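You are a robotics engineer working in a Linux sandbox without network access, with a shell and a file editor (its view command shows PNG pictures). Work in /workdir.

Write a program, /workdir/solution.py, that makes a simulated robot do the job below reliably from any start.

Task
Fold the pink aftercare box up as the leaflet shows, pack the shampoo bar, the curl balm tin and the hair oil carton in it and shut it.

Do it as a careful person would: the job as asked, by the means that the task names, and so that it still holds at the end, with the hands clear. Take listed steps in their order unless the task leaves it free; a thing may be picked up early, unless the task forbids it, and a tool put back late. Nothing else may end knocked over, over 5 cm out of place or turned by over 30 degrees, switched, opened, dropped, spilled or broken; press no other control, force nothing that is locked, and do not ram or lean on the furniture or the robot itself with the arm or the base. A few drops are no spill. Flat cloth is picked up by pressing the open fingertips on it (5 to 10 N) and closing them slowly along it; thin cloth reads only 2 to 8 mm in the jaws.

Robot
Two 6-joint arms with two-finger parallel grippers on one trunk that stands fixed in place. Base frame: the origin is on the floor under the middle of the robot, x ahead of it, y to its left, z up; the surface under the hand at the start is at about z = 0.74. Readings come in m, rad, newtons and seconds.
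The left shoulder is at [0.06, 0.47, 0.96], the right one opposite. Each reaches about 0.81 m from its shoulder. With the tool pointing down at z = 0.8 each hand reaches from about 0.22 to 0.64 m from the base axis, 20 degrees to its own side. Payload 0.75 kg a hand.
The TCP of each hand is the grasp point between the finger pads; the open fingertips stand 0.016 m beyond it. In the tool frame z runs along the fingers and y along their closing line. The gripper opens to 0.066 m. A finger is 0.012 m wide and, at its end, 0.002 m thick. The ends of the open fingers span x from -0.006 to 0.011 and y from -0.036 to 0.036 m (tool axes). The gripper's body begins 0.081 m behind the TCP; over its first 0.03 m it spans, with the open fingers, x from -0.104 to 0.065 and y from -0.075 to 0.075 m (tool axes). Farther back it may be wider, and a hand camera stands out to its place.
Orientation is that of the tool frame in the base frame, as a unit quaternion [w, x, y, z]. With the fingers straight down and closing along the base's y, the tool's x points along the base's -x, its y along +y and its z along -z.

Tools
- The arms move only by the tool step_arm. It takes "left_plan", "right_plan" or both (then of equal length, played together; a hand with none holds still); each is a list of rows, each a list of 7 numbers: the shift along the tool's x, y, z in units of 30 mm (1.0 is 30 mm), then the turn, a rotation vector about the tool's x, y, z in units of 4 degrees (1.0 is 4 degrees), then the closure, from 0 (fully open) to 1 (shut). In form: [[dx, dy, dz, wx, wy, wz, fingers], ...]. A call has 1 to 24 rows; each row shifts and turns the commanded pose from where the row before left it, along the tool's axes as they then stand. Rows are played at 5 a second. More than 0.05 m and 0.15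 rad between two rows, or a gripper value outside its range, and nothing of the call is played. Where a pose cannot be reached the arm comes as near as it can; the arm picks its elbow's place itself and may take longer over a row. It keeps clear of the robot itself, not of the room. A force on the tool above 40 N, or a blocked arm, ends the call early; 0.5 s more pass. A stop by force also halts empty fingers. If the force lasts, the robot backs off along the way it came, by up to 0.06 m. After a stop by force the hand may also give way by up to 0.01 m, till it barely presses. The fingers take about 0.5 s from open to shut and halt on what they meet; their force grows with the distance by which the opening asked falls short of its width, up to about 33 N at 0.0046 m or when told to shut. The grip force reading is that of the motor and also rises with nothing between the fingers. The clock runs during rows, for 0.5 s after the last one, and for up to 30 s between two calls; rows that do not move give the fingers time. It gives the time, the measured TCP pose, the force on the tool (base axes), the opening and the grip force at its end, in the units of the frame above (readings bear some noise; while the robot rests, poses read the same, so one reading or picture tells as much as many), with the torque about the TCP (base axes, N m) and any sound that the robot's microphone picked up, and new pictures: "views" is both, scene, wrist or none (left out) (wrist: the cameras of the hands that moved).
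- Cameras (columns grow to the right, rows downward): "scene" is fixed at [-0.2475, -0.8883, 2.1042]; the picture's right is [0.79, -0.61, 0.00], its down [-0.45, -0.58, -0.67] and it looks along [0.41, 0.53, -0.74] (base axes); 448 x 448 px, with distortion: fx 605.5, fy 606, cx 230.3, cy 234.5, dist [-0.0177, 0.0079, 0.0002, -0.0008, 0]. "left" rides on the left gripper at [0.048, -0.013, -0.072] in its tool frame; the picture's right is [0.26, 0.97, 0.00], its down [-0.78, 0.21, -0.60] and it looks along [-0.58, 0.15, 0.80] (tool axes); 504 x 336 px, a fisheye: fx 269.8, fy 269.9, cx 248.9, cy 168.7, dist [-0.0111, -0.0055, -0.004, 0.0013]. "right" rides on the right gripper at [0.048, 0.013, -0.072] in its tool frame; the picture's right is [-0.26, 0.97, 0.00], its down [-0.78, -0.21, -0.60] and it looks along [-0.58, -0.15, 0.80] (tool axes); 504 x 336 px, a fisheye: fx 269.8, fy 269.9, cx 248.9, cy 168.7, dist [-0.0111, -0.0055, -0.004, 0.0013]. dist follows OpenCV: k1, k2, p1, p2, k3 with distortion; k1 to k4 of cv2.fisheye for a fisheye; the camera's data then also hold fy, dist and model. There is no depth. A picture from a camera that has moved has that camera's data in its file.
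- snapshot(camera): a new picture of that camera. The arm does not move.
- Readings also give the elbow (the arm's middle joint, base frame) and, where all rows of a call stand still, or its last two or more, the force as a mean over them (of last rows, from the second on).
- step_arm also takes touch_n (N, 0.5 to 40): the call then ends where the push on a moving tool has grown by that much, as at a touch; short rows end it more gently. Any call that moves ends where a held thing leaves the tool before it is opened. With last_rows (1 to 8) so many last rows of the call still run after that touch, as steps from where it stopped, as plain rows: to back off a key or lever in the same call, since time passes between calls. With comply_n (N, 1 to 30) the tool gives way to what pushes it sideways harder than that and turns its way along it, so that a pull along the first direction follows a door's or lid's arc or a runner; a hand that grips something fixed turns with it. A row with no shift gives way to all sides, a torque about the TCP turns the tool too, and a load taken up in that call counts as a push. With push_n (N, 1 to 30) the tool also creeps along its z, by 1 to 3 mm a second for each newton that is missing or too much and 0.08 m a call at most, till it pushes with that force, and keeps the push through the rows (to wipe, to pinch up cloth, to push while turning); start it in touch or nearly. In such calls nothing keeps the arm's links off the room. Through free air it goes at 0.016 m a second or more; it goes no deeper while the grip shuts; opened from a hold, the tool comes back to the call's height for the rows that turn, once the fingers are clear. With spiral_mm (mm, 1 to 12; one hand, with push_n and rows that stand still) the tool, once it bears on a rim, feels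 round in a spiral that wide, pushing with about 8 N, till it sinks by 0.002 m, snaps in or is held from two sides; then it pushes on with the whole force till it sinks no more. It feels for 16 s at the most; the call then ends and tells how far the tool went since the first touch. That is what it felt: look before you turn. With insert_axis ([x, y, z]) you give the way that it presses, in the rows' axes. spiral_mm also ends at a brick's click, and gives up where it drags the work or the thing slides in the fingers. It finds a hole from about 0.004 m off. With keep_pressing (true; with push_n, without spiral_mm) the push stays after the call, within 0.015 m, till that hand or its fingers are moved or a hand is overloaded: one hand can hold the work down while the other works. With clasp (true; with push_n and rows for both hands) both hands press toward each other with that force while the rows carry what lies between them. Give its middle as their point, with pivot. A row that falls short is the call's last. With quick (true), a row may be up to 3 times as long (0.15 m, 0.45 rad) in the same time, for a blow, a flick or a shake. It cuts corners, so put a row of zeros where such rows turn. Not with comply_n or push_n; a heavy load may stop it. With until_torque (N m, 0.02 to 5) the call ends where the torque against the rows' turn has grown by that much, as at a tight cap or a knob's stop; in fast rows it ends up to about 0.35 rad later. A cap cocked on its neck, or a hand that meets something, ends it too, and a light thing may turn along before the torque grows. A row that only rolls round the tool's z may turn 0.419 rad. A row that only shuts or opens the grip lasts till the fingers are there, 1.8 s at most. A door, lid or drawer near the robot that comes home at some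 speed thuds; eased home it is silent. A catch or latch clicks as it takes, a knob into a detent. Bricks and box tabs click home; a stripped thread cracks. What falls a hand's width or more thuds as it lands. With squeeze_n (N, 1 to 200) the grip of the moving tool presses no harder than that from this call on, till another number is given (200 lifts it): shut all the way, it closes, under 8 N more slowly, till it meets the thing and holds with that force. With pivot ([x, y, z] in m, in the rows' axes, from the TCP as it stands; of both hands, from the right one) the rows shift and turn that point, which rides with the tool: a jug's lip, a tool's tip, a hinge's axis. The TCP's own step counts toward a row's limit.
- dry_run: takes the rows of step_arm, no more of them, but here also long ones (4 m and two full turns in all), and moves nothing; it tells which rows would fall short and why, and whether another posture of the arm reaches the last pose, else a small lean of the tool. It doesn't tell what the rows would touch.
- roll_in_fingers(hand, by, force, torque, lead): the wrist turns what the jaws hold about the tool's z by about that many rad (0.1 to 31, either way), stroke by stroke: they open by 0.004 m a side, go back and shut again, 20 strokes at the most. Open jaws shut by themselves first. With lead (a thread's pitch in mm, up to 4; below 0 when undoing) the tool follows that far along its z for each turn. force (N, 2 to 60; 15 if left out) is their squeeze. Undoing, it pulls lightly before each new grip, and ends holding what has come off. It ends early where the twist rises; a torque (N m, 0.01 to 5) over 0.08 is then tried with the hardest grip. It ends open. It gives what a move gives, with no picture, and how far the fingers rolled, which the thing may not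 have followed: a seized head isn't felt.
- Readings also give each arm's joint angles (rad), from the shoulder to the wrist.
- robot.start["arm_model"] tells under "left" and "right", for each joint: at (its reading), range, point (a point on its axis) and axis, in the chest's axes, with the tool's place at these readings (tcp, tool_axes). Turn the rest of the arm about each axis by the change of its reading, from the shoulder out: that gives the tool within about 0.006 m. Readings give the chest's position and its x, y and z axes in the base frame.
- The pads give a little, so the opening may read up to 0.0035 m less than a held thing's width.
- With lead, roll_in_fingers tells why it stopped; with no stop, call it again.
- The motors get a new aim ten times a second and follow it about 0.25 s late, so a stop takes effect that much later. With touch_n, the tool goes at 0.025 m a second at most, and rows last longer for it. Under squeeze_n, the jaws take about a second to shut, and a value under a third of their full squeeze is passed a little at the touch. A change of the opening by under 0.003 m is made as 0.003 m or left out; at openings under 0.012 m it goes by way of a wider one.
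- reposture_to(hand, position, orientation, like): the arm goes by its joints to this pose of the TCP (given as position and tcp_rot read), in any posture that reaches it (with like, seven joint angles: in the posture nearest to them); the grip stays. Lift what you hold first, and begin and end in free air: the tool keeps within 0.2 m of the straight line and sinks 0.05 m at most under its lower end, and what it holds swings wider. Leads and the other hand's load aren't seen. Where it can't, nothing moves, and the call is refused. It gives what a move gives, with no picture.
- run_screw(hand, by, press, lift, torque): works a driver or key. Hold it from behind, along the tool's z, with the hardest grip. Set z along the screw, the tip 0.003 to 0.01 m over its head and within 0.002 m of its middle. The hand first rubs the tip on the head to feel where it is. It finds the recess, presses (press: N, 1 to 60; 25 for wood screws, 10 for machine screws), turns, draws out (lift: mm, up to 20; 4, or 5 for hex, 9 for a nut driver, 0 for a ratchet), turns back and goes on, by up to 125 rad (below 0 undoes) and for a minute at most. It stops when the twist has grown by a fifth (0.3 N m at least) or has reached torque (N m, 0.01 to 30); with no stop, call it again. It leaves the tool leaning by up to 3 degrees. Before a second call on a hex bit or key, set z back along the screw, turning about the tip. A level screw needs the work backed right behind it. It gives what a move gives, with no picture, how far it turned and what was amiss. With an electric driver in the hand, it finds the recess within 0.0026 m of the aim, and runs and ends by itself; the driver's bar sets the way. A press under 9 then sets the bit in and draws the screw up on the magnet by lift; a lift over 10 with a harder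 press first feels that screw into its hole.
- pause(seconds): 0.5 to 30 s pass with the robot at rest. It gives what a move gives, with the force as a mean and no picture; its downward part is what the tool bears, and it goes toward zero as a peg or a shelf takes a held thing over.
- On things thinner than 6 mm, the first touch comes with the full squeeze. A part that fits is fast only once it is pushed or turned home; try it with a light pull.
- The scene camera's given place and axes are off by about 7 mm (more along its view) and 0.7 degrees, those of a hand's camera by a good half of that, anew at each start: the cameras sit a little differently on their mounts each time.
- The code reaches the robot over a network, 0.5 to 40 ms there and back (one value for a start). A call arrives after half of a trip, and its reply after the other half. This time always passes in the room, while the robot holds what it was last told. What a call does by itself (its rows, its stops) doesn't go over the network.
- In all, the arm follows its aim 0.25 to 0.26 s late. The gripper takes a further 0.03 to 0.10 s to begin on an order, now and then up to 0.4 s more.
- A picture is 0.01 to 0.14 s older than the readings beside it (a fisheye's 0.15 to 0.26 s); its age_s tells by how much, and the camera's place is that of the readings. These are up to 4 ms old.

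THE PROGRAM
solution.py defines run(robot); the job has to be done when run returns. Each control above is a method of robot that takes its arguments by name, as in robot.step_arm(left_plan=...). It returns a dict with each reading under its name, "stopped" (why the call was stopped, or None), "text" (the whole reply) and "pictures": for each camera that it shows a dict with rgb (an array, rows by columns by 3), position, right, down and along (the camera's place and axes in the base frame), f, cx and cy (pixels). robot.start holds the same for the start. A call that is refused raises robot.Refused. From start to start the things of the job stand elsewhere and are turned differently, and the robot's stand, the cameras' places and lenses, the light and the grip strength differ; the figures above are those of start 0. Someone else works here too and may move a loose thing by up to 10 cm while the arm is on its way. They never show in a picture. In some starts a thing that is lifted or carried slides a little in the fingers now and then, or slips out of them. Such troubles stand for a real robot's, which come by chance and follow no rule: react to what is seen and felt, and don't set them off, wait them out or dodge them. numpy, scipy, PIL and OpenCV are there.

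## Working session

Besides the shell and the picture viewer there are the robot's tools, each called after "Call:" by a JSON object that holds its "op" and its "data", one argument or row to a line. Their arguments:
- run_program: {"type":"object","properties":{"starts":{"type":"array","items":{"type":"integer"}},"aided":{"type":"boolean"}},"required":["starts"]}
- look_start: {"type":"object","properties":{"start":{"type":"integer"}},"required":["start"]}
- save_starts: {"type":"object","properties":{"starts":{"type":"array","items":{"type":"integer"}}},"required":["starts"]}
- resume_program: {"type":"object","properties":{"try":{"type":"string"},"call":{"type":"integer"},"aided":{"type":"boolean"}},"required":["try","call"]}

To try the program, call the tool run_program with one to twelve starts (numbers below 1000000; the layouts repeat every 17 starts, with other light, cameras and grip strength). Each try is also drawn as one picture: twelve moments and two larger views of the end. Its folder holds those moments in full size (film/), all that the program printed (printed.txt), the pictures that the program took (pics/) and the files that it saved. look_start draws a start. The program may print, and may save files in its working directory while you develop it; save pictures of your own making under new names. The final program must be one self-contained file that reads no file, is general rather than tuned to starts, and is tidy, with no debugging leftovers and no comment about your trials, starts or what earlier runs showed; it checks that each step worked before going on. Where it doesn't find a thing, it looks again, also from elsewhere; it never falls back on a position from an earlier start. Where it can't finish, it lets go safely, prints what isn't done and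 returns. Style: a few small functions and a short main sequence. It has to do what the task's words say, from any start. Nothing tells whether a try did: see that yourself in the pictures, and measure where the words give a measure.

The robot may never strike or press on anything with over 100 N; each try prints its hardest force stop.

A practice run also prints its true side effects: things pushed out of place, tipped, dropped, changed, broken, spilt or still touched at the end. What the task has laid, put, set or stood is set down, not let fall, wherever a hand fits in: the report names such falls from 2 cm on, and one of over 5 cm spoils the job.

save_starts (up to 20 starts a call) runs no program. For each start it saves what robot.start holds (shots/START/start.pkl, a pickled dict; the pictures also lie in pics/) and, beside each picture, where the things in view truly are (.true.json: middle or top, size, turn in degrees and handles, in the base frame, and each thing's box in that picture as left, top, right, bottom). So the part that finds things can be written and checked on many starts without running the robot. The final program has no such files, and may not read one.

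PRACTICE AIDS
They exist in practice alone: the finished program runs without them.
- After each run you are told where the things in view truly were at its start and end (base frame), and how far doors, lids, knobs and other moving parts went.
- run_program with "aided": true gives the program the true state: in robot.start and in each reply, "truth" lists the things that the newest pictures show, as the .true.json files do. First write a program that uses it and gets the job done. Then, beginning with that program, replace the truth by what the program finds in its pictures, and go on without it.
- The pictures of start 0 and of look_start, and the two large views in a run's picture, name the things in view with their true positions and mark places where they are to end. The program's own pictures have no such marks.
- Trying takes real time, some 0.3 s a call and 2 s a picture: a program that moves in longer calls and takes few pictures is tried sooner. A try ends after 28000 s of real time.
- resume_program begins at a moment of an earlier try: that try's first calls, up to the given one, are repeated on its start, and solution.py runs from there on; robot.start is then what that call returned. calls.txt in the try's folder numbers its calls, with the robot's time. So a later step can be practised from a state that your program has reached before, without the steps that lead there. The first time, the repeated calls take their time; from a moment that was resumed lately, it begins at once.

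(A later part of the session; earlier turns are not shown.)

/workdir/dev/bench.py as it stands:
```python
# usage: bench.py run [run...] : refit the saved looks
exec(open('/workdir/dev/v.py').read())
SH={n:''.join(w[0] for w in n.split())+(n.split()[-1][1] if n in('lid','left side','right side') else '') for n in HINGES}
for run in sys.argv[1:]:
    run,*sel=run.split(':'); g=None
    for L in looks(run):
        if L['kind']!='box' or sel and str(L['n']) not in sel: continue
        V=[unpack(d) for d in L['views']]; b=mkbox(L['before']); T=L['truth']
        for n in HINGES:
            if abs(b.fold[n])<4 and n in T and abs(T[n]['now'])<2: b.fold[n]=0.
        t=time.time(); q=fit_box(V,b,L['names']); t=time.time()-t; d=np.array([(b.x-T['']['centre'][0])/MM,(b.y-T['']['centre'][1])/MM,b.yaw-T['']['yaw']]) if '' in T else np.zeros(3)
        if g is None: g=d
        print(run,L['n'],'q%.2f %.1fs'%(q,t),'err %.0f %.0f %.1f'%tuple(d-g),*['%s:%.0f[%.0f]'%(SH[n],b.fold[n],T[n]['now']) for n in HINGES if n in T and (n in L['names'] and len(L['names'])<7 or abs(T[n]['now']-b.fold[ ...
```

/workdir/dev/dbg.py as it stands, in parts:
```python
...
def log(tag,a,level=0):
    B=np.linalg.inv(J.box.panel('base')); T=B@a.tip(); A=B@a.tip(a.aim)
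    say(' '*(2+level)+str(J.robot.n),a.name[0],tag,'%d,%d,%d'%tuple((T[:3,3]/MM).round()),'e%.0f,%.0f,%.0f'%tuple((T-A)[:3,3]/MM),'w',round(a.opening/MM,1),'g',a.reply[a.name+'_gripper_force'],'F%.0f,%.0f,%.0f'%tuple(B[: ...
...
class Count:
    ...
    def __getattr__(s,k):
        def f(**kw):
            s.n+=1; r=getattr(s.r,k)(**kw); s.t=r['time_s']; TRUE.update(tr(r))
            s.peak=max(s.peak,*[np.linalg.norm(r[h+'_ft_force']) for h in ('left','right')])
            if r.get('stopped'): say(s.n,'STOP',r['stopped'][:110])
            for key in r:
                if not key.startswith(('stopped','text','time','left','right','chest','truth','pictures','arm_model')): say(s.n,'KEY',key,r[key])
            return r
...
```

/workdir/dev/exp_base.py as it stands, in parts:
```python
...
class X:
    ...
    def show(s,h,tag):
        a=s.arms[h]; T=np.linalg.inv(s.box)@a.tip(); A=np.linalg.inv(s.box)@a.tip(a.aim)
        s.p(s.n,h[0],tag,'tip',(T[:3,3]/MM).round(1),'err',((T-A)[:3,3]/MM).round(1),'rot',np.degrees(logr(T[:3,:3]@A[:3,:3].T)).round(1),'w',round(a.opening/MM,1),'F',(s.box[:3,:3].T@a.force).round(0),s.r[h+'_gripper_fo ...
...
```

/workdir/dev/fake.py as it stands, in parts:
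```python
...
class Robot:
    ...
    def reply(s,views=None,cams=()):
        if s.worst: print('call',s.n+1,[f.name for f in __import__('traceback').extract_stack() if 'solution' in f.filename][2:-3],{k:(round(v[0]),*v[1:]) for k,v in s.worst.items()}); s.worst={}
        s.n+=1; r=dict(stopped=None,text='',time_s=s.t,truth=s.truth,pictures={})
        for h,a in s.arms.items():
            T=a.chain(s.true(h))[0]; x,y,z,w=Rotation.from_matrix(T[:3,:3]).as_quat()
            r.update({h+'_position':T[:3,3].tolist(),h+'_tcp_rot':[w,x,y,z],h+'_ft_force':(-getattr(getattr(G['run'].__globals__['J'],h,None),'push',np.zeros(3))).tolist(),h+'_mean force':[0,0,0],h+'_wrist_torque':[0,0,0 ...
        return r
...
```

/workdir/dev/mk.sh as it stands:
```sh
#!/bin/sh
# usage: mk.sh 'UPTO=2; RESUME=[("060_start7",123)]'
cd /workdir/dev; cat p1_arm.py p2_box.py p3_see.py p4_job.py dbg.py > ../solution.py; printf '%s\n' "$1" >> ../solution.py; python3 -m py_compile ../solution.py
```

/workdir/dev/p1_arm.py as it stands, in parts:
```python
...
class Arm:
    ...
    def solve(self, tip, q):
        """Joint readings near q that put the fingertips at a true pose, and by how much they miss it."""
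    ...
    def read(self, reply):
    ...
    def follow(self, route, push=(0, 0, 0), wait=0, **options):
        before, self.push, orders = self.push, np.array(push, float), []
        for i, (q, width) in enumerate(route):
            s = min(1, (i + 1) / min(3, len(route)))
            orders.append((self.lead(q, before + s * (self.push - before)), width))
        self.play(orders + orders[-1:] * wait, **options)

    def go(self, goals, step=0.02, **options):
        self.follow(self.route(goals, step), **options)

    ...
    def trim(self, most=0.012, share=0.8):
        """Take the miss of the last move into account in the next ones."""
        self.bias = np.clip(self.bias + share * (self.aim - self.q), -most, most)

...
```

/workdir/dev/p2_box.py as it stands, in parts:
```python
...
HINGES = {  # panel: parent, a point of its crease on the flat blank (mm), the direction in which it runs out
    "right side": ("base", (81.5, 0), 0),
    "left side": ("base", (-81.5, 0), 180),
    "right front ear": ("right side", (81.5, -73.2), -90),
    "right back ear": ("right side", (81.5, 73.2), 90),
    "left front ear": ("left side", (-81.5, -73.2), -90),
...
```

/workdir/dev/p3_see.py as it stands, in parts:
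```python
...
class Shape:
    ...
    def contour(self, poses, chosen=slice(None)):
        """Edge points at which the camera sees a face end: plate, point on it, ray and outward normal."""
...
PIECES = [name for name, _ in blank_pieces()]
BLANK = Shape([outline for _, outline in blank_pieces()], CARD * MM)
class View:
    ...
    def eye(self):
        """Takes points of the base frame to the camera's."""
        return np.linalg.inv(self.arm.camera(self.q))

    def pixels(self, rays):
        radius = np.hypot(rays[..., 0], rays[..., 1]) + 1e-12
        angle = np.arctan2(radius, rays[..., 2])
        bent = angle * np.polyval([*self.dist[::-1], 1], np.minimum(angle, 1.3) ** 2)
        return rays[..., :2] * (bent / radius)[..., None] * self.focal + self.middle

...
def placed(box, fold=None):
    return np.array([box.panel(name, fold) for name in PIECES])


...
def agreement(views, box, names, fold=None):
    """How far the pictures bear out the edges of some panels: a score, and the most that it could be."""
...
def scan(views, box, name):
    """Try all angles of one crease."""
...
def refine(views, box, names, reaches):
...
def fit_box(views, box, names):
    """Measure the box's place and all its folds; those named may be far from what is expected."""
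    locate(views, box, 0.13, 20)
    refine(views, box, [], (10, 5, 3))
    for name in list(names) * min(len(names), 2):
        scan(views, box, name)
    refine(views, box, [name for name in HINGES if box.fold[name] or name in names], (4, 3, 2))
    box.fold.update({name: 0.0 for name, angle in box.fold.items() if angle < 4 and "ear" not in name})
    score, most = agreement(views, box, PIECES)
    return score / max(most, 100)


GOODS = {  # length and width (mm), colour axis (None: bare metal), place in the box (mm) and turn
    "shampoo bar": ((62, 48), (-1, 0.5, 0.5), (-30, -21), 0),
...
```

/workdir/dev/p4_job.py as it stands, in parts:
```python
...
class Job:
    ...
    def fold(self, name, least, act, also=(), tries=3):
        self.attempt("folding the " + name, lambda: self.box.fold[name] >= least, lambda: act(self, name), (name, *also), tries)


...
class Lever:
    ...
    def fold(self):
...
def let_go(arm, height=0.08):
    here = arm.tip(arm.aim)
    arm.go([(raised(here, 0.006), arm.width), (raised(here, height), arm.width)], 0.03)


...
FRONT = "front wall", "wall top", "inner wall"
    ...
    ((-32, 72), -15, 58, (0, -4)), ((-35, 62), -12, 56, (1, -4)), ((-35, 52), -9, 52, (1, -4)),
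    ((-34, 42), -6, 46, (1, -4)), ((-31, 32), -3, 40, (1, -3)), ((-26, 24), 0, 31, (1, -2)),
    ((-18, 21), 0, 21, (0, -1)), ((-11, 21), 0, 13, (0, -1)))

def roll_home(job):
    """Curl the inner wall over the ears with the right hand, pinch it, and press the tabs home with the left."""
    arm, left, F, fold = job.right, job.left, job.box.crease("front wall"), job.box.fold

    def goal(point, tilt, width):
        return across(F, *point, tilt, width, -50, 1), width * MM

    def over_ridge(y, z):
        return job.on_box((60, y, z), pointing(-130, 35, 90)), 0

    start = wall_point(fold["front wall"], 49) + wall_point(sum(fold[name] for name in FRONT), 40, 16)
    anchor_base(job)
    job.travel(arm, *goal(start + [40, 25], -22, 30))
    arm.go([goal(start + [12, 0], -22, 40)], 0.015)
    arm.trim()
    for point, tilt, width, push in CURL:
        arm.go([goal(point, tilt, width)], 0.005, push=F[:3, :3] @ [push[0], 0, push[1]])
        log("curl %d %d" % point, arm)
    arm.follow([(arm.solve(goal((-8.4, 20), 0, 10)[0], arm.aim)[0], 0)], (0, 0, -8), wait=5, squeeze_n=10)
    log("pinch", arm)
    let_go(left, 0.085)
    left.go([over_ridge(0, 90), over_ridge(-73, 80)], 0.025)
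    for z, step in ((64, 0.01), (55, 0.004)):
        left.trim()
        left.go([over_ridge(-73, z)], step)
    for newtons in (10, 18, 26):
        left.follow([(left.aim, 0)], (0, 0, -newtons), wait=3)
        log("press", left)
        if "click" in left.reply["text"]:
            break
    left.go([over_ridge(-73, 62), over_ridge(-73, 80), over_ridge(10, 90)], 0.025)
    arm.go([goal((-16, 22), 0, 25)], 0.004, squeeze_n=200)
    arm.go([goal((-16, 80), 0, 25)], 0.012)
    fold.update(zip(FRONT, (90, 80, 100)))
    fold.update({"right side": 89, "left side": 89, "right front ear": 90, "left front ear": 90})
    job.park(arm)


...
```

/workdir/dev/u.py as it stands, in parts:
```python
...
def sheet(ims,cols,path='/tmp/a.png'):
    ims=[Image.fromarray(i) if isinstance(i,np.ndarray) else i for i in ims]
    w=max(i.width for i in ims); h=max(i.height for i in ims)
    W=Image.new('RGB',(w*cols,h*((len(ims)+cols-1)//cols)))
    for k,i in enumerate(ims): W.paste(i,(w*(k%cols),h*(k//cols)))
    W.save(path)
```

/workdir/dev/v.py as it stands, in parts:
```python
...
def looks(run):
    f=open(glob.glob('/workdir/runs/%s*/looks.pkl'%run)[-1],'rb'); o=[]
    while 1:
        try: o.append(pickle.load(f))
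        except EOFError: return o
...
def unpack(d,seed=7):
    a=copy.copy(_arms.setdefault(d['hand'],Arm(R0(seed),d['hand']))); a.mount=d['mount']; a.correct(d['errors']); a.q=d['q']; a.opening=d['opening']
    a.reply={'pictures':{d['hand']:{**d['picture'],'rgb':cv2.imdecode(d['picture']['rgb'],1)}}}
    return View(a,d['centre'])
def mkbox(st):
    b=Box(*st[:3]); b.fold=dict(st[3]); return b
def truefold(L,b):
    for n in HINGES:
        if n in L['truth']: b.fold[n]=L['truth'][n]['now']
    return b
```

```bash
cd /workdir/dev && python3 - <<'E'
s=open('p3_see.py').read()
old=s[s.index("    for name in list(names) * min(len(names), 2):"):s.index("    score, most = agreement(views, box, PIECES)")]
new='''    for name in list(names) * min(len(names), 2):
        scan(views, box, name)
    for name in HINGES:
        score, most = agreement(views, box, [name])
        if score < 0.55 * most - 3:
            scan(views, box, name)
    refine(views, box, [name for name in HINGES if box.fold[name] or name in names], (4, 3, 2))
    box.fold.update({name: 0.0 for name, angle in box.fold.items() if angle < 4 and "ear" not in name})
'''
s=s.replace(old,new)
open('p3_see.py','w').write(s)
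E
python3 bench.py 059 060; ./mk.sh 'UPTO=3; RESUME=[("060_start7",309)]'
```

```text
059 31 q0.86 0.4s err 0 0 0.0
059 90 q0.91 0.6s err -0 -0 0.7 rsi:58[60]
059 108 q0.93 0.6s err -0 -1 0.6 rsi:72[74]
059 128 q0.92 1.7s err 1 0 0.7 rsi:80[81] lsi:5[0] rfe:-1[-1] rbe:-1[-1]
059 149 q0.91 1.5s err -0 -0 -0.1 rsi:85[86] rfe:-8[-7] rbe:-8[-7]
059 165 q0.91 0.4s err 0 -0 0.6
059 199 q0.93 0.6s err 1 -0 0.3 lsi:68[68]
059 221 q0.94 1.5s err -0 0 0.8 lsi:78[77] lfe:-1[-1] lbe:-0[-1]
059 242 q0.92 1.5s err -0 0 0.2 lsi:87[87] lfe:-23[-24] lbe:-23[-24]
060 256 q0.93 0.4s err 0 0 0.0
060 276 q0.92 0.6s err 0 -0 -0.3 rfe:90[89]
060 290 q0.91 0.8s err 0 -0 -0.7 rbe:89[91]
060 309 q0.90 0.6s err -0 0 -0.2 lfe:91[90]
060 322 q0.88 0.6s err -0 1 -0.1 lbe:92[92]
060 335 q0.91 0.8s err -0 1 -0.1 lbe:96[96]
060 363 q0.90 1.6s err -0 -0 -0.3 wt:0[0] iw:0[-0]
060 388 q0.91 1.4s err -1 1 -0.5 wt:0[0] iw:0[-0]
060 414 q0.90 1.3s err -0 1 -0.9 wt:0[0] iw:0[-0]
060 440 q0.92 1.3s err -0 0 -0.5 wt:0[0] iw:4[-0]
```

Call:
{"op": "resume_program", "data": {
  "try": "060_start7",
  "call": 309,
  "aided": true
}}

```text
start 7: the program ran to its end; ended at 757 s after 145 calls; force stops 0; side effects: care on the floor; picture: runs/061_start7/film.png
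truly, at the start (base frame, m): pink aftercare box middle [0.379, 0.065, 0.741], turned 5.0 degrees; shampoo bar middle [0.49, -0.268, 0.754], turned 107.0 degrees; pink aftercare box inside top [0.379, 0.067, 0.743], turned 5.0 degrees; curl balm tin middle [0.414, -0.286, 0.754], turned 95.0 degrees; hair oil carton middle [0.343, -0.302, 0.754], turned 100.0 degrees; pink aftercare box left side middle [0.273, 0.056, 0.741], turned to -0.0 degrees (shut 90.0, open 0.0); pink aftercare box back wall middle [0.37, 0.166, 0.741], turned to -0.0 degrees (shut 90.0, open 0.0); pink aftercare box left back ear middle [0.265, 0.156, 0.741], turned to 0.0 degrees (shut 90.0, open 0.0); pink aftercare box front wall middle [0.388, -0.036, 0.741], turned to -0.0 degrees (shut 90.0, open 0.0); pink aftercare box right side middle [0.485, 0.075, 0.741], turned to -0.0 degrees (shut 90.0, open 0.0); pink aftercare box left front ear middle [0.283, -0.046, 0.741], turned to -0.0 degrees (shut 90.0, open 0.0); pink aftercare box wall top middle [0.391, -0.064, 0.741], turned to -0.0 degrees (shut 90.0, open 0.0); pink aftercare box right back ear middle [0.476, 0.175, 0.741], turned to 0.0 degrees (shut 90.0, open 0.0); goods tray middle [0.417, -0.285, 0.745], turned 103.0 degrees; pink aftercare box inner wall middle [0.393, -0.091, 0.741], turned to 0.0 degrees (shut 90.0, open 0.0); pink aftercare box right front ear middle [0.494, -0.028, 0.741], turned to -0.0 degrees (shut 90.0, open 0.0)
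truly, at the end (base frame, m): pink aftercare box middle [0.703, -0.94, 0.004], turned -114.0 degrees; shampoo bar middle [0.49, -0.268, 0.754], turned 107.0 degrees; pink aftercare box inside top [0.705, -0.94, 0.005], turned -114.0 degrees; curl balm tin middle [0.414, -0.286, 0.754], turned 95.0 degrees; hair oil carton middle [0.343, -0.302, 0.754], turned 100.0 degrees; goods tray middle [0.417, -0.285, 0.745], turned 103.0 degrees
truly, parts that move: pink aftercare box left side turns from 90 (shut) to 0 (open) degrees: -0 at the start, -0 to 92 on the way, 89.9 at the end; pink aftercare box back wall turns from 90 (shut) to 0 (open) degrees: -0 at the start, -1.2 to 1.1 on the way, 0.7 at the end; pink aftercare box left back ear turns from 90 (shut) to 0 (open) degrees: 0 at the start, -25 to 165.7 on the way, 91 at the end; pink aftercare box front wall turns from 90 (shut) to 0 (open) degrees: -0 at the start, -4.3 to 90.7 on the way, 88.5 at the end; pink aftercare box right side turns from 90 (shut) to 0 (open) degrees: -0 at the start, -0 to 92.1 on the way, 89.9 at the end; pink aftercare box left front ear turns from 90 (shut) to 0 (open) degrees: -0 at the start, -24.9 to 162.7 on the way, 89.5 at the end; pink aftercare box wall top turns from 90 (shut) to 0 (open) degrees: -0 at the start, -0.1 to 97.8 on the way, 95.5 at the end; pink aftercare box right back ear turns from 90 (shut) to 0 (open) degrees: 0 at the start, -7.2 to 164.5 on the way, 90.2 at the end
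Not done: the box is not to be made out
```

```bash
cd /workdir/dev && sh lg | cut -c1-170 | head -150
```

```text
309 STAGE fold_ears t0 real 127
  315 r holds 60,-167,7 e0,1,1 w 0.0 g 24.8 F2,1,10 (396 170 1 y-1 t0) rsi:86 lsi:87 rfe:89 rbe:91 lfe:90 lbe:-24
  320 l pinched -103,115,33 e-0,0,-2 w 2.2 g 13.4 F-0,0,4 (396 170 1 y-1 t0)
  322 l turned -71,25,36 e3,-3,-1 w 2.7 g 14.5 F6,-5,-3 (397 171 1 y-2 t0) lsi:85 lbe:166
328 LOOK t543 q0.88 (389 174 -1) err -0 0 0.3 lbe:92 peak 11
331 STAGE fold_front t548 real 177
   339 l caught -1,-152,0 e-1,1,-2 w 62.2 g 16.4 F-4,6,25 (394 167 1 y-1 t0) lsi:86 lbe:91
   340 l rock 24 -1,-150,14 e-1,-2,-2 w 58.2 g 3.2 F0,-0,24 (394 167 1 y-1 t0) wt:17 iw:15
   341 l rock 2 -1,-152,3 e-1,-2,-2 w 54.5 g 0.2 F-1,-1,18 (394 169 1 y-1 t0) rfe:87 wt:1 iw:-1
   342 l jaws -1 60 -2,-153,1 e-2,-3,-1 w 59.9 g 0.0 F-2,-1,18 (394 171 1 y-2 t0)
   344 l caught -2,-151,0 e-2,-1,-2 w 55.4 g 6.0 F5,-7,22 (394 171 1 y-2 t0)
   345 l rock 16 -2,-150,9 e-2,-3,-2 w 54.6 g 7.5 F4,-7,22 (394 171 1 y-2 t0) wt:10 iw:9
   346 l rock 32 -2,-147,16 e-2,-4,-1 w 53.1 g 7.0 F6,-9,20 (394 171 1 y-2 t0) rfe:95 wt:18 iw:20
   347 l rock 44 -1,-138,20 e-1,0,-1 w 46.3 g 0.1 F-4,4,32 (394 171 0 y-2 t0) rsi:92 rfe:111 lfe:95 wt:3 iw:7
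   348 l jaws 44 50 0,-140,22 e-0,-2,2 w 49.1 g 0.0 F-4,4,19 (394 170 0 y-2 t0)
   350 l jaws 0 66 0,-153,1 e-0,0,-2 w 65.2 g 0.1 F-4,4,12 (394 170 1 y-2 t0) rsi:86 rfe:89 lfe:90
  352 l off 0,-154,61 e-0,-1,-4 w 65.5 g 0.0 F0,-1,-3 (393 172 1 y-2 t0)
357 LOOK t593 q0.89 (388 176 -2) err 1 0 0.5 wt:10[3] iw:0[7] peak 33
  362 l holds 0,47,2 e0,1,-2 w 0.0 g 24.9 F0,-1,12 (393 172 0 y-2 t0)
   368 r raise -24,-152,21 e1,-1,2 w 49.8 g 0.5 F-2,-4,2 (393 172 0 y-2 t0)
   369 r raise -25,-146,41 e-0,-2,-4 w 49.8 g 0.6 F1,-1,-6 (393 172 0 y-2 t0) fw:8 wt:8 iw:12
   370 r raise -24,-134,61 e1,-3,-6 w 50.1 g 0.8 F0,-2,-5 (393 172 0 y-2 t0) fw:17 wt:14 iw:18
   371 r raise -23,-115,82 e2,-3,-3 w 50.0 g 1.3 F-4,-5,-1 (393 172 0 y-2 t0) fw:37
   372 r raise -22,-92,98 e3,-3,-0 w 49.8 g 1.2 F-5,-7,1 (393 172 0 y-2 t0) fw:56
   373 r raise -23,-52,99 e2,-2,2 w 49.8 g 0.2 F-4,-9,2 (393 172 0 y-2 t0) fw:87 wt:11 iw:15
   374 r raise -22,-39,92 e3,-3,3 w 50.0 g 0.7 F-7,-12,3 (393 172 0 y-2 t0) rfe:92 lfe:93 fw:91 wt:24 iw:23
   375 r raise -22,-31,85 e3,-1,5 w 49.8 g 0.1 F-6,-11,4 (393 172 0 y-2 t0) wt:44
384 LOOK t631 q0.92 (386 178 -2) err 1 -0 0.6 fw:48 wt:19 iw:7[9] peak 15
  392 l slid -1,-67,2 e11,17,-1 w 49.8 g 0.1 F-2,8,13 (390 89 0 y-1 t0) rfe:88 lfe:89 fw:44 wt:19 iw:9
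  393 l slid -11,-86,3 e13,15,-0 w 49.6 g 0.1 F-1,7,11 (380 71 0 y-2 t0)
400 LOOK t654 q0.93 (374 76 -2) err 1 1 0.5 iw:7[9] peak 16
  407 l holds 0,45,2 e-0,-1,-2 w 0.0 g 26.0 F-2,3,14 (379 71 0 y-2 t0)
  411 r curl 20 86 -49,-121,78 e1,0,1 w 54.5 g 0.1 F-3,-4,1 (380 70 0 y-2 t0) fw:68
  412 r curl -14 89 -51,-91,76 e-1,-2,-4 w 54.5 g 0.0 F-4,-6,1 (380 70 0 y-2 t0) fw:87 wt:23
  413 r curl -25 81 -51,-80,70 e-1,-2,-2 w 57.5 g 0.1 F-3,-5,2 (380 70 0 y-2 t0) rfe:91 fw:90 wt:32 iw:16
  414 r curl -32 72 -51,-75,64 e-1,-3,-2 w 57.5 g 0.7 F-3,-6,5 (380 70 0 y-2 t0) wt:43 iw:22
  415 r curl -35 62 -51,-71,55 e-1,-3,-3 w 57.5 g 0.0 F-3,-6,6 (380 70 0 y-2 t0) rfe:94 lfe:92 wt:60
  416 r curl -35 52 -50,-69,46 e-0,-2,-4 w 51.9 g 0.8 F-4,-6,5 (380 70 0 y-2 t0) rsi:88 lsi:88 wt:80
  417 r curl -34 42 -51,-68,37 e-1,-3,-4 w 46.1 g 0.4 F-4,-7,4 (380 70 0 y-2 t0) rsi:90 lsi:90 wt:96
  418 r curl -31 32 -49,-66,32 e1,-0,-0 w 40.3 g 0.3 F-3,-6,7 (380 70 0 y-2 t0) rfe:91 wt:98 iw:31
  419 r curl -26 24 -50,-65,26 e0,1,1 w 31.2 g 1.1 F-4,-5,5 (380 70 0 y-2 t0) iw:44
  420 r curl -18 21 -49,-68,24 e1,1,2 w 20.4 g 29.4 F-2,-6,10 (380 70 0 y-2 t0) lfe:91 wt:96 iw:61
  421 r curl -11 21 -49,-69,24 e1,3,2 w 19.5 g 27.6 F0,2,12 (380 70 0 y-2 t0) rfe:90 iw:64
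  422 r pinch -49,-69,24 e1,4,3 w 19.7 g 10.9 F-3,-4,15 (380 70 0 y-2 t0)
  427 l press 59,-73,50 e-1,-0,-5 w 0.0 g 25.6 F7,-6,12 (380 70 0 y-2 t0)
  428 l press 59,-73,50 e-1,-0,-5 w 0.0 g 26.1 F5,-5,20 (380 70 0 y-2 t0)
  429 l press 59,-73,50 e-1,-0,-5 w 0.0 g 25.9 F-2,-2,30 (380 70 0 y-2 t0)
434 STOP stopped (right hand): the arm was blocked; the commanded pose is now the measured one
434 KEY stops so far 1
435 KEY heard thud, thud
435 KEY stops so far 1
436 KEY stops so far 1
437 KEY stops so far 1
438 KEY stops so far 1
439 KEY stops so far 1
439 LOOK t709 q0.15 (372 102 15) err -325 1038 128.9 rsi:105[90] lsi:79[90] rfe:110[90] lfe:128[90] fw:116[88] wt:0[96] iw:100[57] bw:59[1] llw:76[0] peak 30
440 KEY stops so far 1
441 KEY stops so far 1
442 KEY stops so far 1
443 KEY stops so far 1
443 LOOK t721 q0.27 (377 172 30) err -320 1108 144.2 rsi:100[90] lsi:125[90] rfe:102[90] rbe:96[90] lfe:122[90] lbe:110[91] fw:90 wt:12[96] iw:129[57] bw:95[1] llw:5[0] p
444 KEY stops so far 1
445 KEY stops so far 1
446 KEY stops so far 1
447 KEY stops so far 1
448 KEY stops so far 1
448 LOOK t739 q0.24 (369 127 14) err -328 1063 128.0 rsi:99[90] lsi:56[90] rfe:102[90] rbe:63[90] lfe:123[90] lbe:78[91] fw:94[88] wt:16[96] iw:128[57] bw:83[1] llw:14[0]
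448 PRINT Not done: the box is not to be made out
449 KEY stops so far 1
450 KEY stops so far 1
451 KEY stops so far 1
452 KEY stops so far 1
453 KEY stops so far 1
454 KEY stops so far 1
```

```bash
cd /workdir/dev
python3 - <<'E'
s=open('p4_job.py').read()
old=s[s.index("    ((-34, 42), -6, 46, (1, -4))"):s.index("def roll_home")]
new='''    ((-34, 42), -6, 46, (1, -4)), ((-33, 31), -3, 41, (1, -3)), ((-31, 21), 0, 37, (1, -2)),
    ((-28, 12), 0, 33, (0, -1)), ((-25, 5), 0, 29, (0, -1)))


'''
s=s.replace(old,new)
old=s[s.index("    arm.follow([(arm.solve(goal((-8.4, 20)"):s.index("    fold.update(zip(FRONT, (90, 80, 100)))")]
new='''    arm.follow([(arm.solve(goal((-8.4, 5), 0, 10)[0], arm.aim)[0], 0)], (0, 0, -2), wait=7, squeeze_n=30)
    log("pinch", arm)
    if "click" not in arm.reply["text"]:
        let_go(left, 0.085)
        left.go([over_ridge(0, 90), over_ridge(-73, 80)], 0.025)
        for z, step in ((64, 0.01), (55, 0.004)):
            left.trim()
            left.go([over_ridge(-73, z)], step)
        for newtons in (10, 18, 26):
            left.follow([(left.aim, 0)], (0, 0, -newtons), wait=3)
            log("press", left)
            if "click" in left.reply["text"]:
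                break
        left.go([over_ridge(-73, 62), over_ridge(-73, 80), over_ridge(10, 90)], 0.025)
    arm.go([goal((-20, 8), 0, 28), goal((-58, 20), 0, 66), goal((-58, 80), 0, 66)], 0.01, squeeze_n=200)
    log("off", arm)
    let_go(left)
'''
s=s.replace(old,new)
open('p4_job.py','w').write(s)
d=open('dbg.py').read()
d=d.replace("if not key.startswith(('stopped',","if not key.startswith(('stop',")
open('dbg.py','w').write(d)
E
./mk.sh 'UPTO=3; RESUME=[("061_start7",400)]'
```

```text
(no output)
```

Call:
{"op": "resume_program", "data": {
  "try": "061_start7",
  "call": 400,
  "aided": true
}}

```text
start 7: the program ran to its end; ended at 867 s after 145 calls; force stops 0; side effects: none; picture: runs/062_start7/film.png
truly, at the start (base frame, m): pink aftercare box middle [0.379, 0.065, 0.741], turned 5.0 degrees; shampoo bar middle [0.49, -0.268, 0.754], turned 107.0 degrees; pink aftercare box inside top [0.379, 0.067, 0.743], turned 5.0 degrees; curl balm tin middle [0.414, -0.286, 0.754], turned 95.0 degrees; hair oil carton middle [0.343, -0.302, 0.754], turned 100.0 degrees; pink aftercare box left side middle [0.273, 0.056, 0.741], turned to -0.0 degrees (shut 90.0, open 0.0); pink aftercare box back wall middle [0.37, 0.166, 0.741], turned to -0.0 degrees (shut 90.0, open 0.0); pink aftercare box left back ear middle [0.265, 0.156, 0.741], turned to 0.0 degrees (shut 90.0, open 0.0); pink aftercare box front wall middle [0.388, -0.036, 0.741], turned to -0.0 degrees (shut 90.0, open 0.0); pink aftercare box right side middle [0.485, 0.075, 0.741], turned to -0.0 degrees (shut 90.0, open 0.0); pink aftercare box left front ear middle [0.283, -0.046, 0.741], turned to -0.0 degrees (shut 90.0, open 0.0); pink aftercare box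 wall top middle [0.391, -0.064, 0.741], turned to -0.0 degrees (shut 90.0, open 0.0); pink aftercare box right back ear middle [0.476, 0.175, 0.741], turned to 0.0 degrees (shut 90.0, open 0.0); goods tray middle [0.417, -0.285, 0.745], turned 103.0 degrees; pink aftercare box inner wall middle [0.393, -0.091, 0.741], turned to 0.0 degrees (shut 90.0, open 0.0); pink aftercare box right front ear middle [0.494, -0.028, 0.741], turned to -0.0 degrees (shut 90.0, open 0.0)
truly, at the end (base frame, m): pink aftercare box middle [0.375, 0.091, 0.741], turned -1.0 degrees; shampoo bar middle [0.49, -0.268, 0.754], turned 107.0 degrees; pink aftercare box inside top [0.375, 0.093, 0.743], turned -1.0 degrees; curl balm tin middle [0.414, -0.286, 0.754], turned 95.0 degrees; hair oil carton middle [0.343, -0.302, 0.754], turned 100.0 degrees; pink aftercare box lid flap middle [0.378, 0.38, 0.742], turned to 0.0 degrees (shut 90.0, open 0.0); goods tray middle [0.417, -0.285, 0.745], turned 103.0 degrees; pink aftercare box lid middle [0.377, 0.288, 0.741], turned to -0.0 degrees (shut 90.0, open 0.0); pink aftercare box left lid wing middle [0.281, 0.292, 0.742], turned to 0.2 degrees (shut 90.0, open 0.0); pink aftercare box right lid wing middle [0.473, 0.29, 0.742], turned to 0.2 degrees (shut 90.0, open 0.0); pink aftercare box left back ear middle [0.321, 0.164, 0.766], turned to 90.7 degrees (shut 90.0, open 0.0); pink aftercare box back wall middle [0.376, 0.192, 0.741], turned to -0.0 degrees (shut 90.0, open 0.0); pink aftercare box right back ear middle [0.43, 0.164, 0.766], turned to 90.0 degrees (shut 90.0, open 0.0); pink aftercare box left side middle [0.293, 0.092, 0.766], turned to 88.9 degrees (shut 90.0, open 0.0); pink aftercare box right side middle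 [0.457, 0.09, 0.766], turned to 88.9 degrees (shut 90.0, open 0.0); pink aftercare box wall top middle [0.374, 0.017, 0.791], turned to 82.7 degrees (shut 90.0, open 0.0)
truly, parts that move: pink aftercare box left side turns from 90 (shut) to 0 (open) degrees: -0 at the start, -0 to 90.1 on the way, 88.9 at the end; pink aftercare box back wall turns from 90 (shut) to 0 (open) degrees: -0 at the start, -0.2 to 0.4 on the way, -0 at the end; pink aftercare box left back ear turns from 90 (shut) to 0 (open) degrees: 0 at the start, -25 to 165.7 on the way, 90.7 at the end; pink aftercare box front wall turns from 90 (shut) to 0 (open) degrees: -0 at the start, -1.4 to 90.7 on the way, 89.5 at the end; pink aftercare box right side turns from 90 (shut) to 0 (open) degrees: -0 at the start, -0 to 92.1 on the way, 88.9 at the end; pink aftercare box left front ear turns from 90 (shut) to 0 (open) degrees: -0 at the start, -0 to 94.8 on the way, 89.6 at the end; pink aftercare box wall top turns from 90 (shut) to 0 (open) degrees: -0 at the start, -0.1 to 97.4 on the way, 82.7 at the end; pink aftercare box right back ear turns from 90 (shut) to 0 (open) degrees: 0 at the start, 0 to 90.7 on the way, 90 at the end
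Not done: rolling the front wall in
```

```bash
cd /workdir/dev && sh lg | cut -c1-170 | head -70
```

```text
400 STAGE fold_front t0 real 121
  407 l slid 5,99,2 e-5,-15,-1 w 50.3 g 0.1 F3,-9,11 (387 145 0 y-2 t0) rsi:86 lsi:87 rfe:88 rbe:90 lfe:89 lbe:91 fw:43 wt:18 iw:9
  408 l slid 9,115,2 e-6,-15,-1 w 50.4 g 0.2 F1,-7,10 (391 160 0 y-2 t0)
415 LOOK t674 q0.90 (386 166 -2) err 0 -0 0.3 iw:7[9] peak 15
  421 l slid 1,-54,2 e13,17,-1 w 49.8 g 0.0 F-0,8,14 (391 90 0 y-1 t0)
  422 l slid -8,-71,2 e17,19,-1 w 49.6 g 0.1 F-0,9,16 (382 74 0 y-2 t0)
  423 l slid -9,-72,2 e19,18,-1 w 49.4 g 0.0 F3,8,18 (381 72 0 y-2 t0)
430 LOOK t694 q0.92 (373 76 -2) err 1 -0 0.3 iw:7[9] peak 19
  435 l holds 1,46,2 e1,0,-2 w 0.0 g 25.3 F-1,0,14 (377 72 0 y-2 t0)
  439 r curl 20 86 -50,-120,79 e-0,1,2 w 54.5 g 0.0 F-3,-6,0 (377 72 0 y-2 t0) fw:67
  440 r curl -14 89 -53,-91,79 e-3,-2,-1 w 54.5 g 0.0 F-2,-6,2 (377 72 0 y-2 t0) fw:86 wt:23
  441 r curl -25 81 -52,-82,71 e-2,-3,-2 w 57.4 g 0.0 F-4,-6,2 (377 72 0 y-2 t0) rfe:90 fw:90 wt:31 iw:15
  442 r curl -32 72 -52,-76,65 e-2,-4,-1 w 57.4 g 0.8 F-4,-7,5 (377 72 0 y-2 t0) rfe:92 lfe:91 wt:41 iw:21
  443 r curl -35 62 -52,-72,55 e-2,-3,-2 w 57.5 g 0.8 F-4,-6,5 (377 72 0 y-2 t0) rfe:94 wt:59 iw:23
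  444 r curl -35 52 -52,-71,47 e-2,-4,-2 w 51.9 g 0.7 F-4,-5,5 (377 72 0 y-2 t0) rsi:88 rfe:92 fw:88 wt:79
  445 r curl -34 42 -52,-70,39 e-2,-5,-2 w 46.2 g 0.5 F-3,-6,5 (377 72 0 y-2 t0) rsi:90 lsi:90 rfe:90 wt:96
  446 r curl -33 31 -51,-66,33 e-1,-2,2 w 40.5 g 0.6 F-4,-6,5 (377 72 0 y-2 t0) iw:32
  447 r curl -31 21 -51,-65,24 e-1,-1,2 w 37.7 g 1.0 F-2,-5,5 (377 72 0 y-2 t0) iw:44
  448 r curl -28 12 -51,-62,16 e-1,3,3 w 32.3 g 1.7 F-1,-0,4 (377 72 0 y-2 t0) iw:51
  449 r curl -25 5 -50,-63,12 e0,3,6 w 29.5 g 3.7 F-0,-1,7 (377 72 0 y-2 t0) iw:57
  450 r pinch -49,-72,10 e1,1,3 w 8.3 g 25.4 F-1,-1,12 (377 73 0 y-2 t0) fw:90 wt:73 iw:108
  455 l press 60,-74,52 e0,-1,-3 w 0.0 g 25.7 F8,-6,13 (377 74 1 y-2 t0)
  456 l press 60,-74,51 e0,-1,-4 w 0.0 g 25.6 F-5,2,18 (377 74 1 y-2 t0)
  457 l press 60,-74,51 e0,-1,-4 w 0.0 g 25.2 F2,-3,26 (377 74 1 y-2 t0) wt:76 iw:105
  459 r off -51,-52,80 e-1,-0,-1 w 65.7 g 0.2 F1,1,-3 (375 75 1 y-1 t0) wt:78 iw:101
466 LOOK t747 q0.91 (371 79 -1) err 1 -0 0.6 fw:89 wt:31[78] iw:64[101] peak 27
  471 l holds 1,46,2 e1,0,-2 w 0.0 g 25.3 F-1,-2,15 (375 75 0 y-1 t0)
  475 r curl 20 86 -52,-116,76 e-2,5,-1 w 53.1 g 0.1 F3,5,-3 (375 75 0 y-1 t0)
  476 r curl -14 89 -56,-86,77 e-6,2,-3 w 56.1 g 0.0 F-3,-5,1 (375 75 0 y-1 t0)
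  477 r curl -25 81 -55,-79,66 e-5,-1,-6 w 59.1 g 0.1 F-2,-5,0 (375 75 0 y-1 t0)
  478 r curl -32 72 -53,-77,58 e-3,-5,-8 w 59.1 g 0.1 F-4,-6,1 (375 75 0 y-1 t0)
  479 r curl -35 62 -50,-75,47 e-0,-6,-10 w 56.1 g 0.0 F-3,-6,0 (375 75 0 y-1 t0)
  480 r curl -35 52 -51,-73,40 e-1,-6,-9 w 53.1 g 0.1 F-3,-7,0 (375 75 0 y-1 t0)
  481 r curl -34 42 -50,-73,31 e0,-7,-10 w 44.9 g 0.1 F-4,-7,1 (375 75 0 y-1 t0)
  482 r curl -33 31 -49,-69,24 e1,-5,-8 w 40.7 g 0.0 F-4,-7,0 (375 75 0 y-1 t0)
  483 r curl -31 21 -49,-69,17 e1,-5,-6 w 37.7 g 0.1 F-4,-8,2 (375 75 0 y-1 t0)
  484 r curl -28 12 -50,-64,13 e0,1,-0 w 34.7 g 0.1 F-1,-1,2 (375 75 0 y-1 t0)
  485 r curl -25 5 -50,-63,6 e-0,3,-0 w 30.7 g 0.0 F0,1,2 (375 75 0 y-1 t0)
  486 r pinch -48,-68,5 e2,5,-1 w 8.3 g 33.5 F5,11,5 (377 79 0 y-2 t0) wt:80
  491 l press 60,-72,52 e-0,1,-3 w 0.0 g 25.0 F1,-1,11 (376 79 1 y-1 t0)
  492 l press 60,-72,52 e-0,1,-3 w 0.0 g 25.9 F3,-4,19 (376 78 1 y-1 t0)
493 KEY heard click, click
  493 l press 60,-72,51 e-0,1,-4 w 0.0 g 25.9 F8,-8,28 (376 78 1 y-1 t0)
  495 r off -51,-48,77 e-1,3,-4 w 65.9 g 0.1 F-1,1,-3 (375 80 0 y-1 t0) iw:99
503 LOOK t804 q0.91 (371 84 -0) err 1 0 0.7 fw:88 wt:37[80] iw:48[99] peak 31
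  509 l holds 1,46,2 e1,0,-2 w 0.0 g 25.0 F3,-4,15 (375 80 0 y-1 t0)
  513 r curl 20 86 -50,-118,78 e0,3,0 w 54.0 g 0.1 F4,5,-3 (375 81 0 y-1 t0)
  514 r curl -14 89 -55,-86,78 e-5,2,-2 w 57.1 g 0.0 F-4,-6,1 (375 81 0 y-1 t0)
  515 r curl -25 81 -52,-82,68 e-2,-3,-5 w 57.1 g 0.1 F-3,-5,1 (375 81 0 y-1 t0)
  516 r curl -32 72 -51,-78,58 e-1,-6,-8 w 57.1 g 0.1 F-3,-6,1 (375 81 0 y-1 t0)
  517 r curl -35 62 -49,-76,50 e1,-7,-8 w 57.1 g 0.0 F-4,-7,0 (375 81 0 y-1 t0)
  518 r curl -35 52 -49,-73,40 e1,-6,-10 w 51.1 g 0.0 F-4,-7,0 (375 81 0 y-1 t0)
  519 r curl -34 42 -50,-72,32 e-0,-6,-9 w 45.9 g 0.1 F-4,-7,2 (375 81 0 y-1 t0)
  520 r curl -33 31 -49,-70,24 e1,-6,-7 w 40.7 g 0.1 F-5,-8,2 (375 81 0 y-1 t0)
  521 r curl -31 21 -48,-68,18 e2,-4,-4 w 37.7 g 0.0 F-5,-7,2 (375 81 0 y-1 t0)
  522 r curl -28 12 -47,-63,15 e3,2,1 w 34.7 g 0.2 F2,2,2 (375 81 0 y-1 t0)
  523 r curl -25 5 -48,-64,9 e2,2,3 w 30.7 g 0.1 F0,2,2 (375 81 0 y-1 t0)
  524 r pinch -47,-69,7 e3,4,0 w 8.3 g 32.8 F2,4,5 (376 84 0 y-1 t0) wt:82
  529 l press 60,-73,52 e0,-0,-3 w 0.0 g 26.3 F1,-3,12 (376 84 1 y-1 t0)
  530 l press 60,-73,51 e1,-0,-4 w 0.0 g 25.6 F1,-2,20 (375 84 1 y-1 t0)
  531 l press 61,-73,51 e1,-0,-4 w 0.0 g 25.3 F6,-6,30 (375 84 1 y-1 t0)
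  533 r off -50,-51,80 e0,0,-2 w 65.9 g 0.0 F1,-0,-3 (375 91 0 y-1 t0) iw:96
541 LOOK t861 q0.84 (370 96 -0) err 1 1 0.8 rbe:93[90] fw:88 wt:38[83] iw:43[96] peak 31
541 PRINT Not done: rolling the front wall in
```

```bash
cd /workdir/dev
cat > show.py <<'E'
# usage: show.py run call [est] : pictures of a look with the true (or fitted) model
exec(open('/workdir/dev/v.py').read())
L=[l for l in looks(sys.argv[1]) if l['n']==int(sys.argv[2])][0]; b=mkbox(L['after']); V=[unpack(d) for d in L['views']]
if len(sys.argv)<4: truefold(L,b)
def d2(v):
    im=cv2.resize(np.dstack([(v.pink*120+20).clip(0,255).astype(np.uint8)]*3),None,fx=2,fy=2,interpolation=cv2.INTER_CUBIC)
    for u,w in v.pixels(BLANK.contour(v.eye()@placed(b))[2]): cv2.circle(im,(int((u+.5)*2),int((w+.5)*2)),1,(0,200,0),-1)
    return im[::-1,::-1]
sheet([cv2.resize(v.rgb.astype(np.uint8),None,fx=2,fy=2,interpolation=cv2.INTER_CUBIC)[::-1,::-1][140:,100:900].copy() for v in V]+[d2(v)[140:,100:900].copy() for v in V],len(V))
E
python3 show.py 062 466
```

```text
(no output)
```

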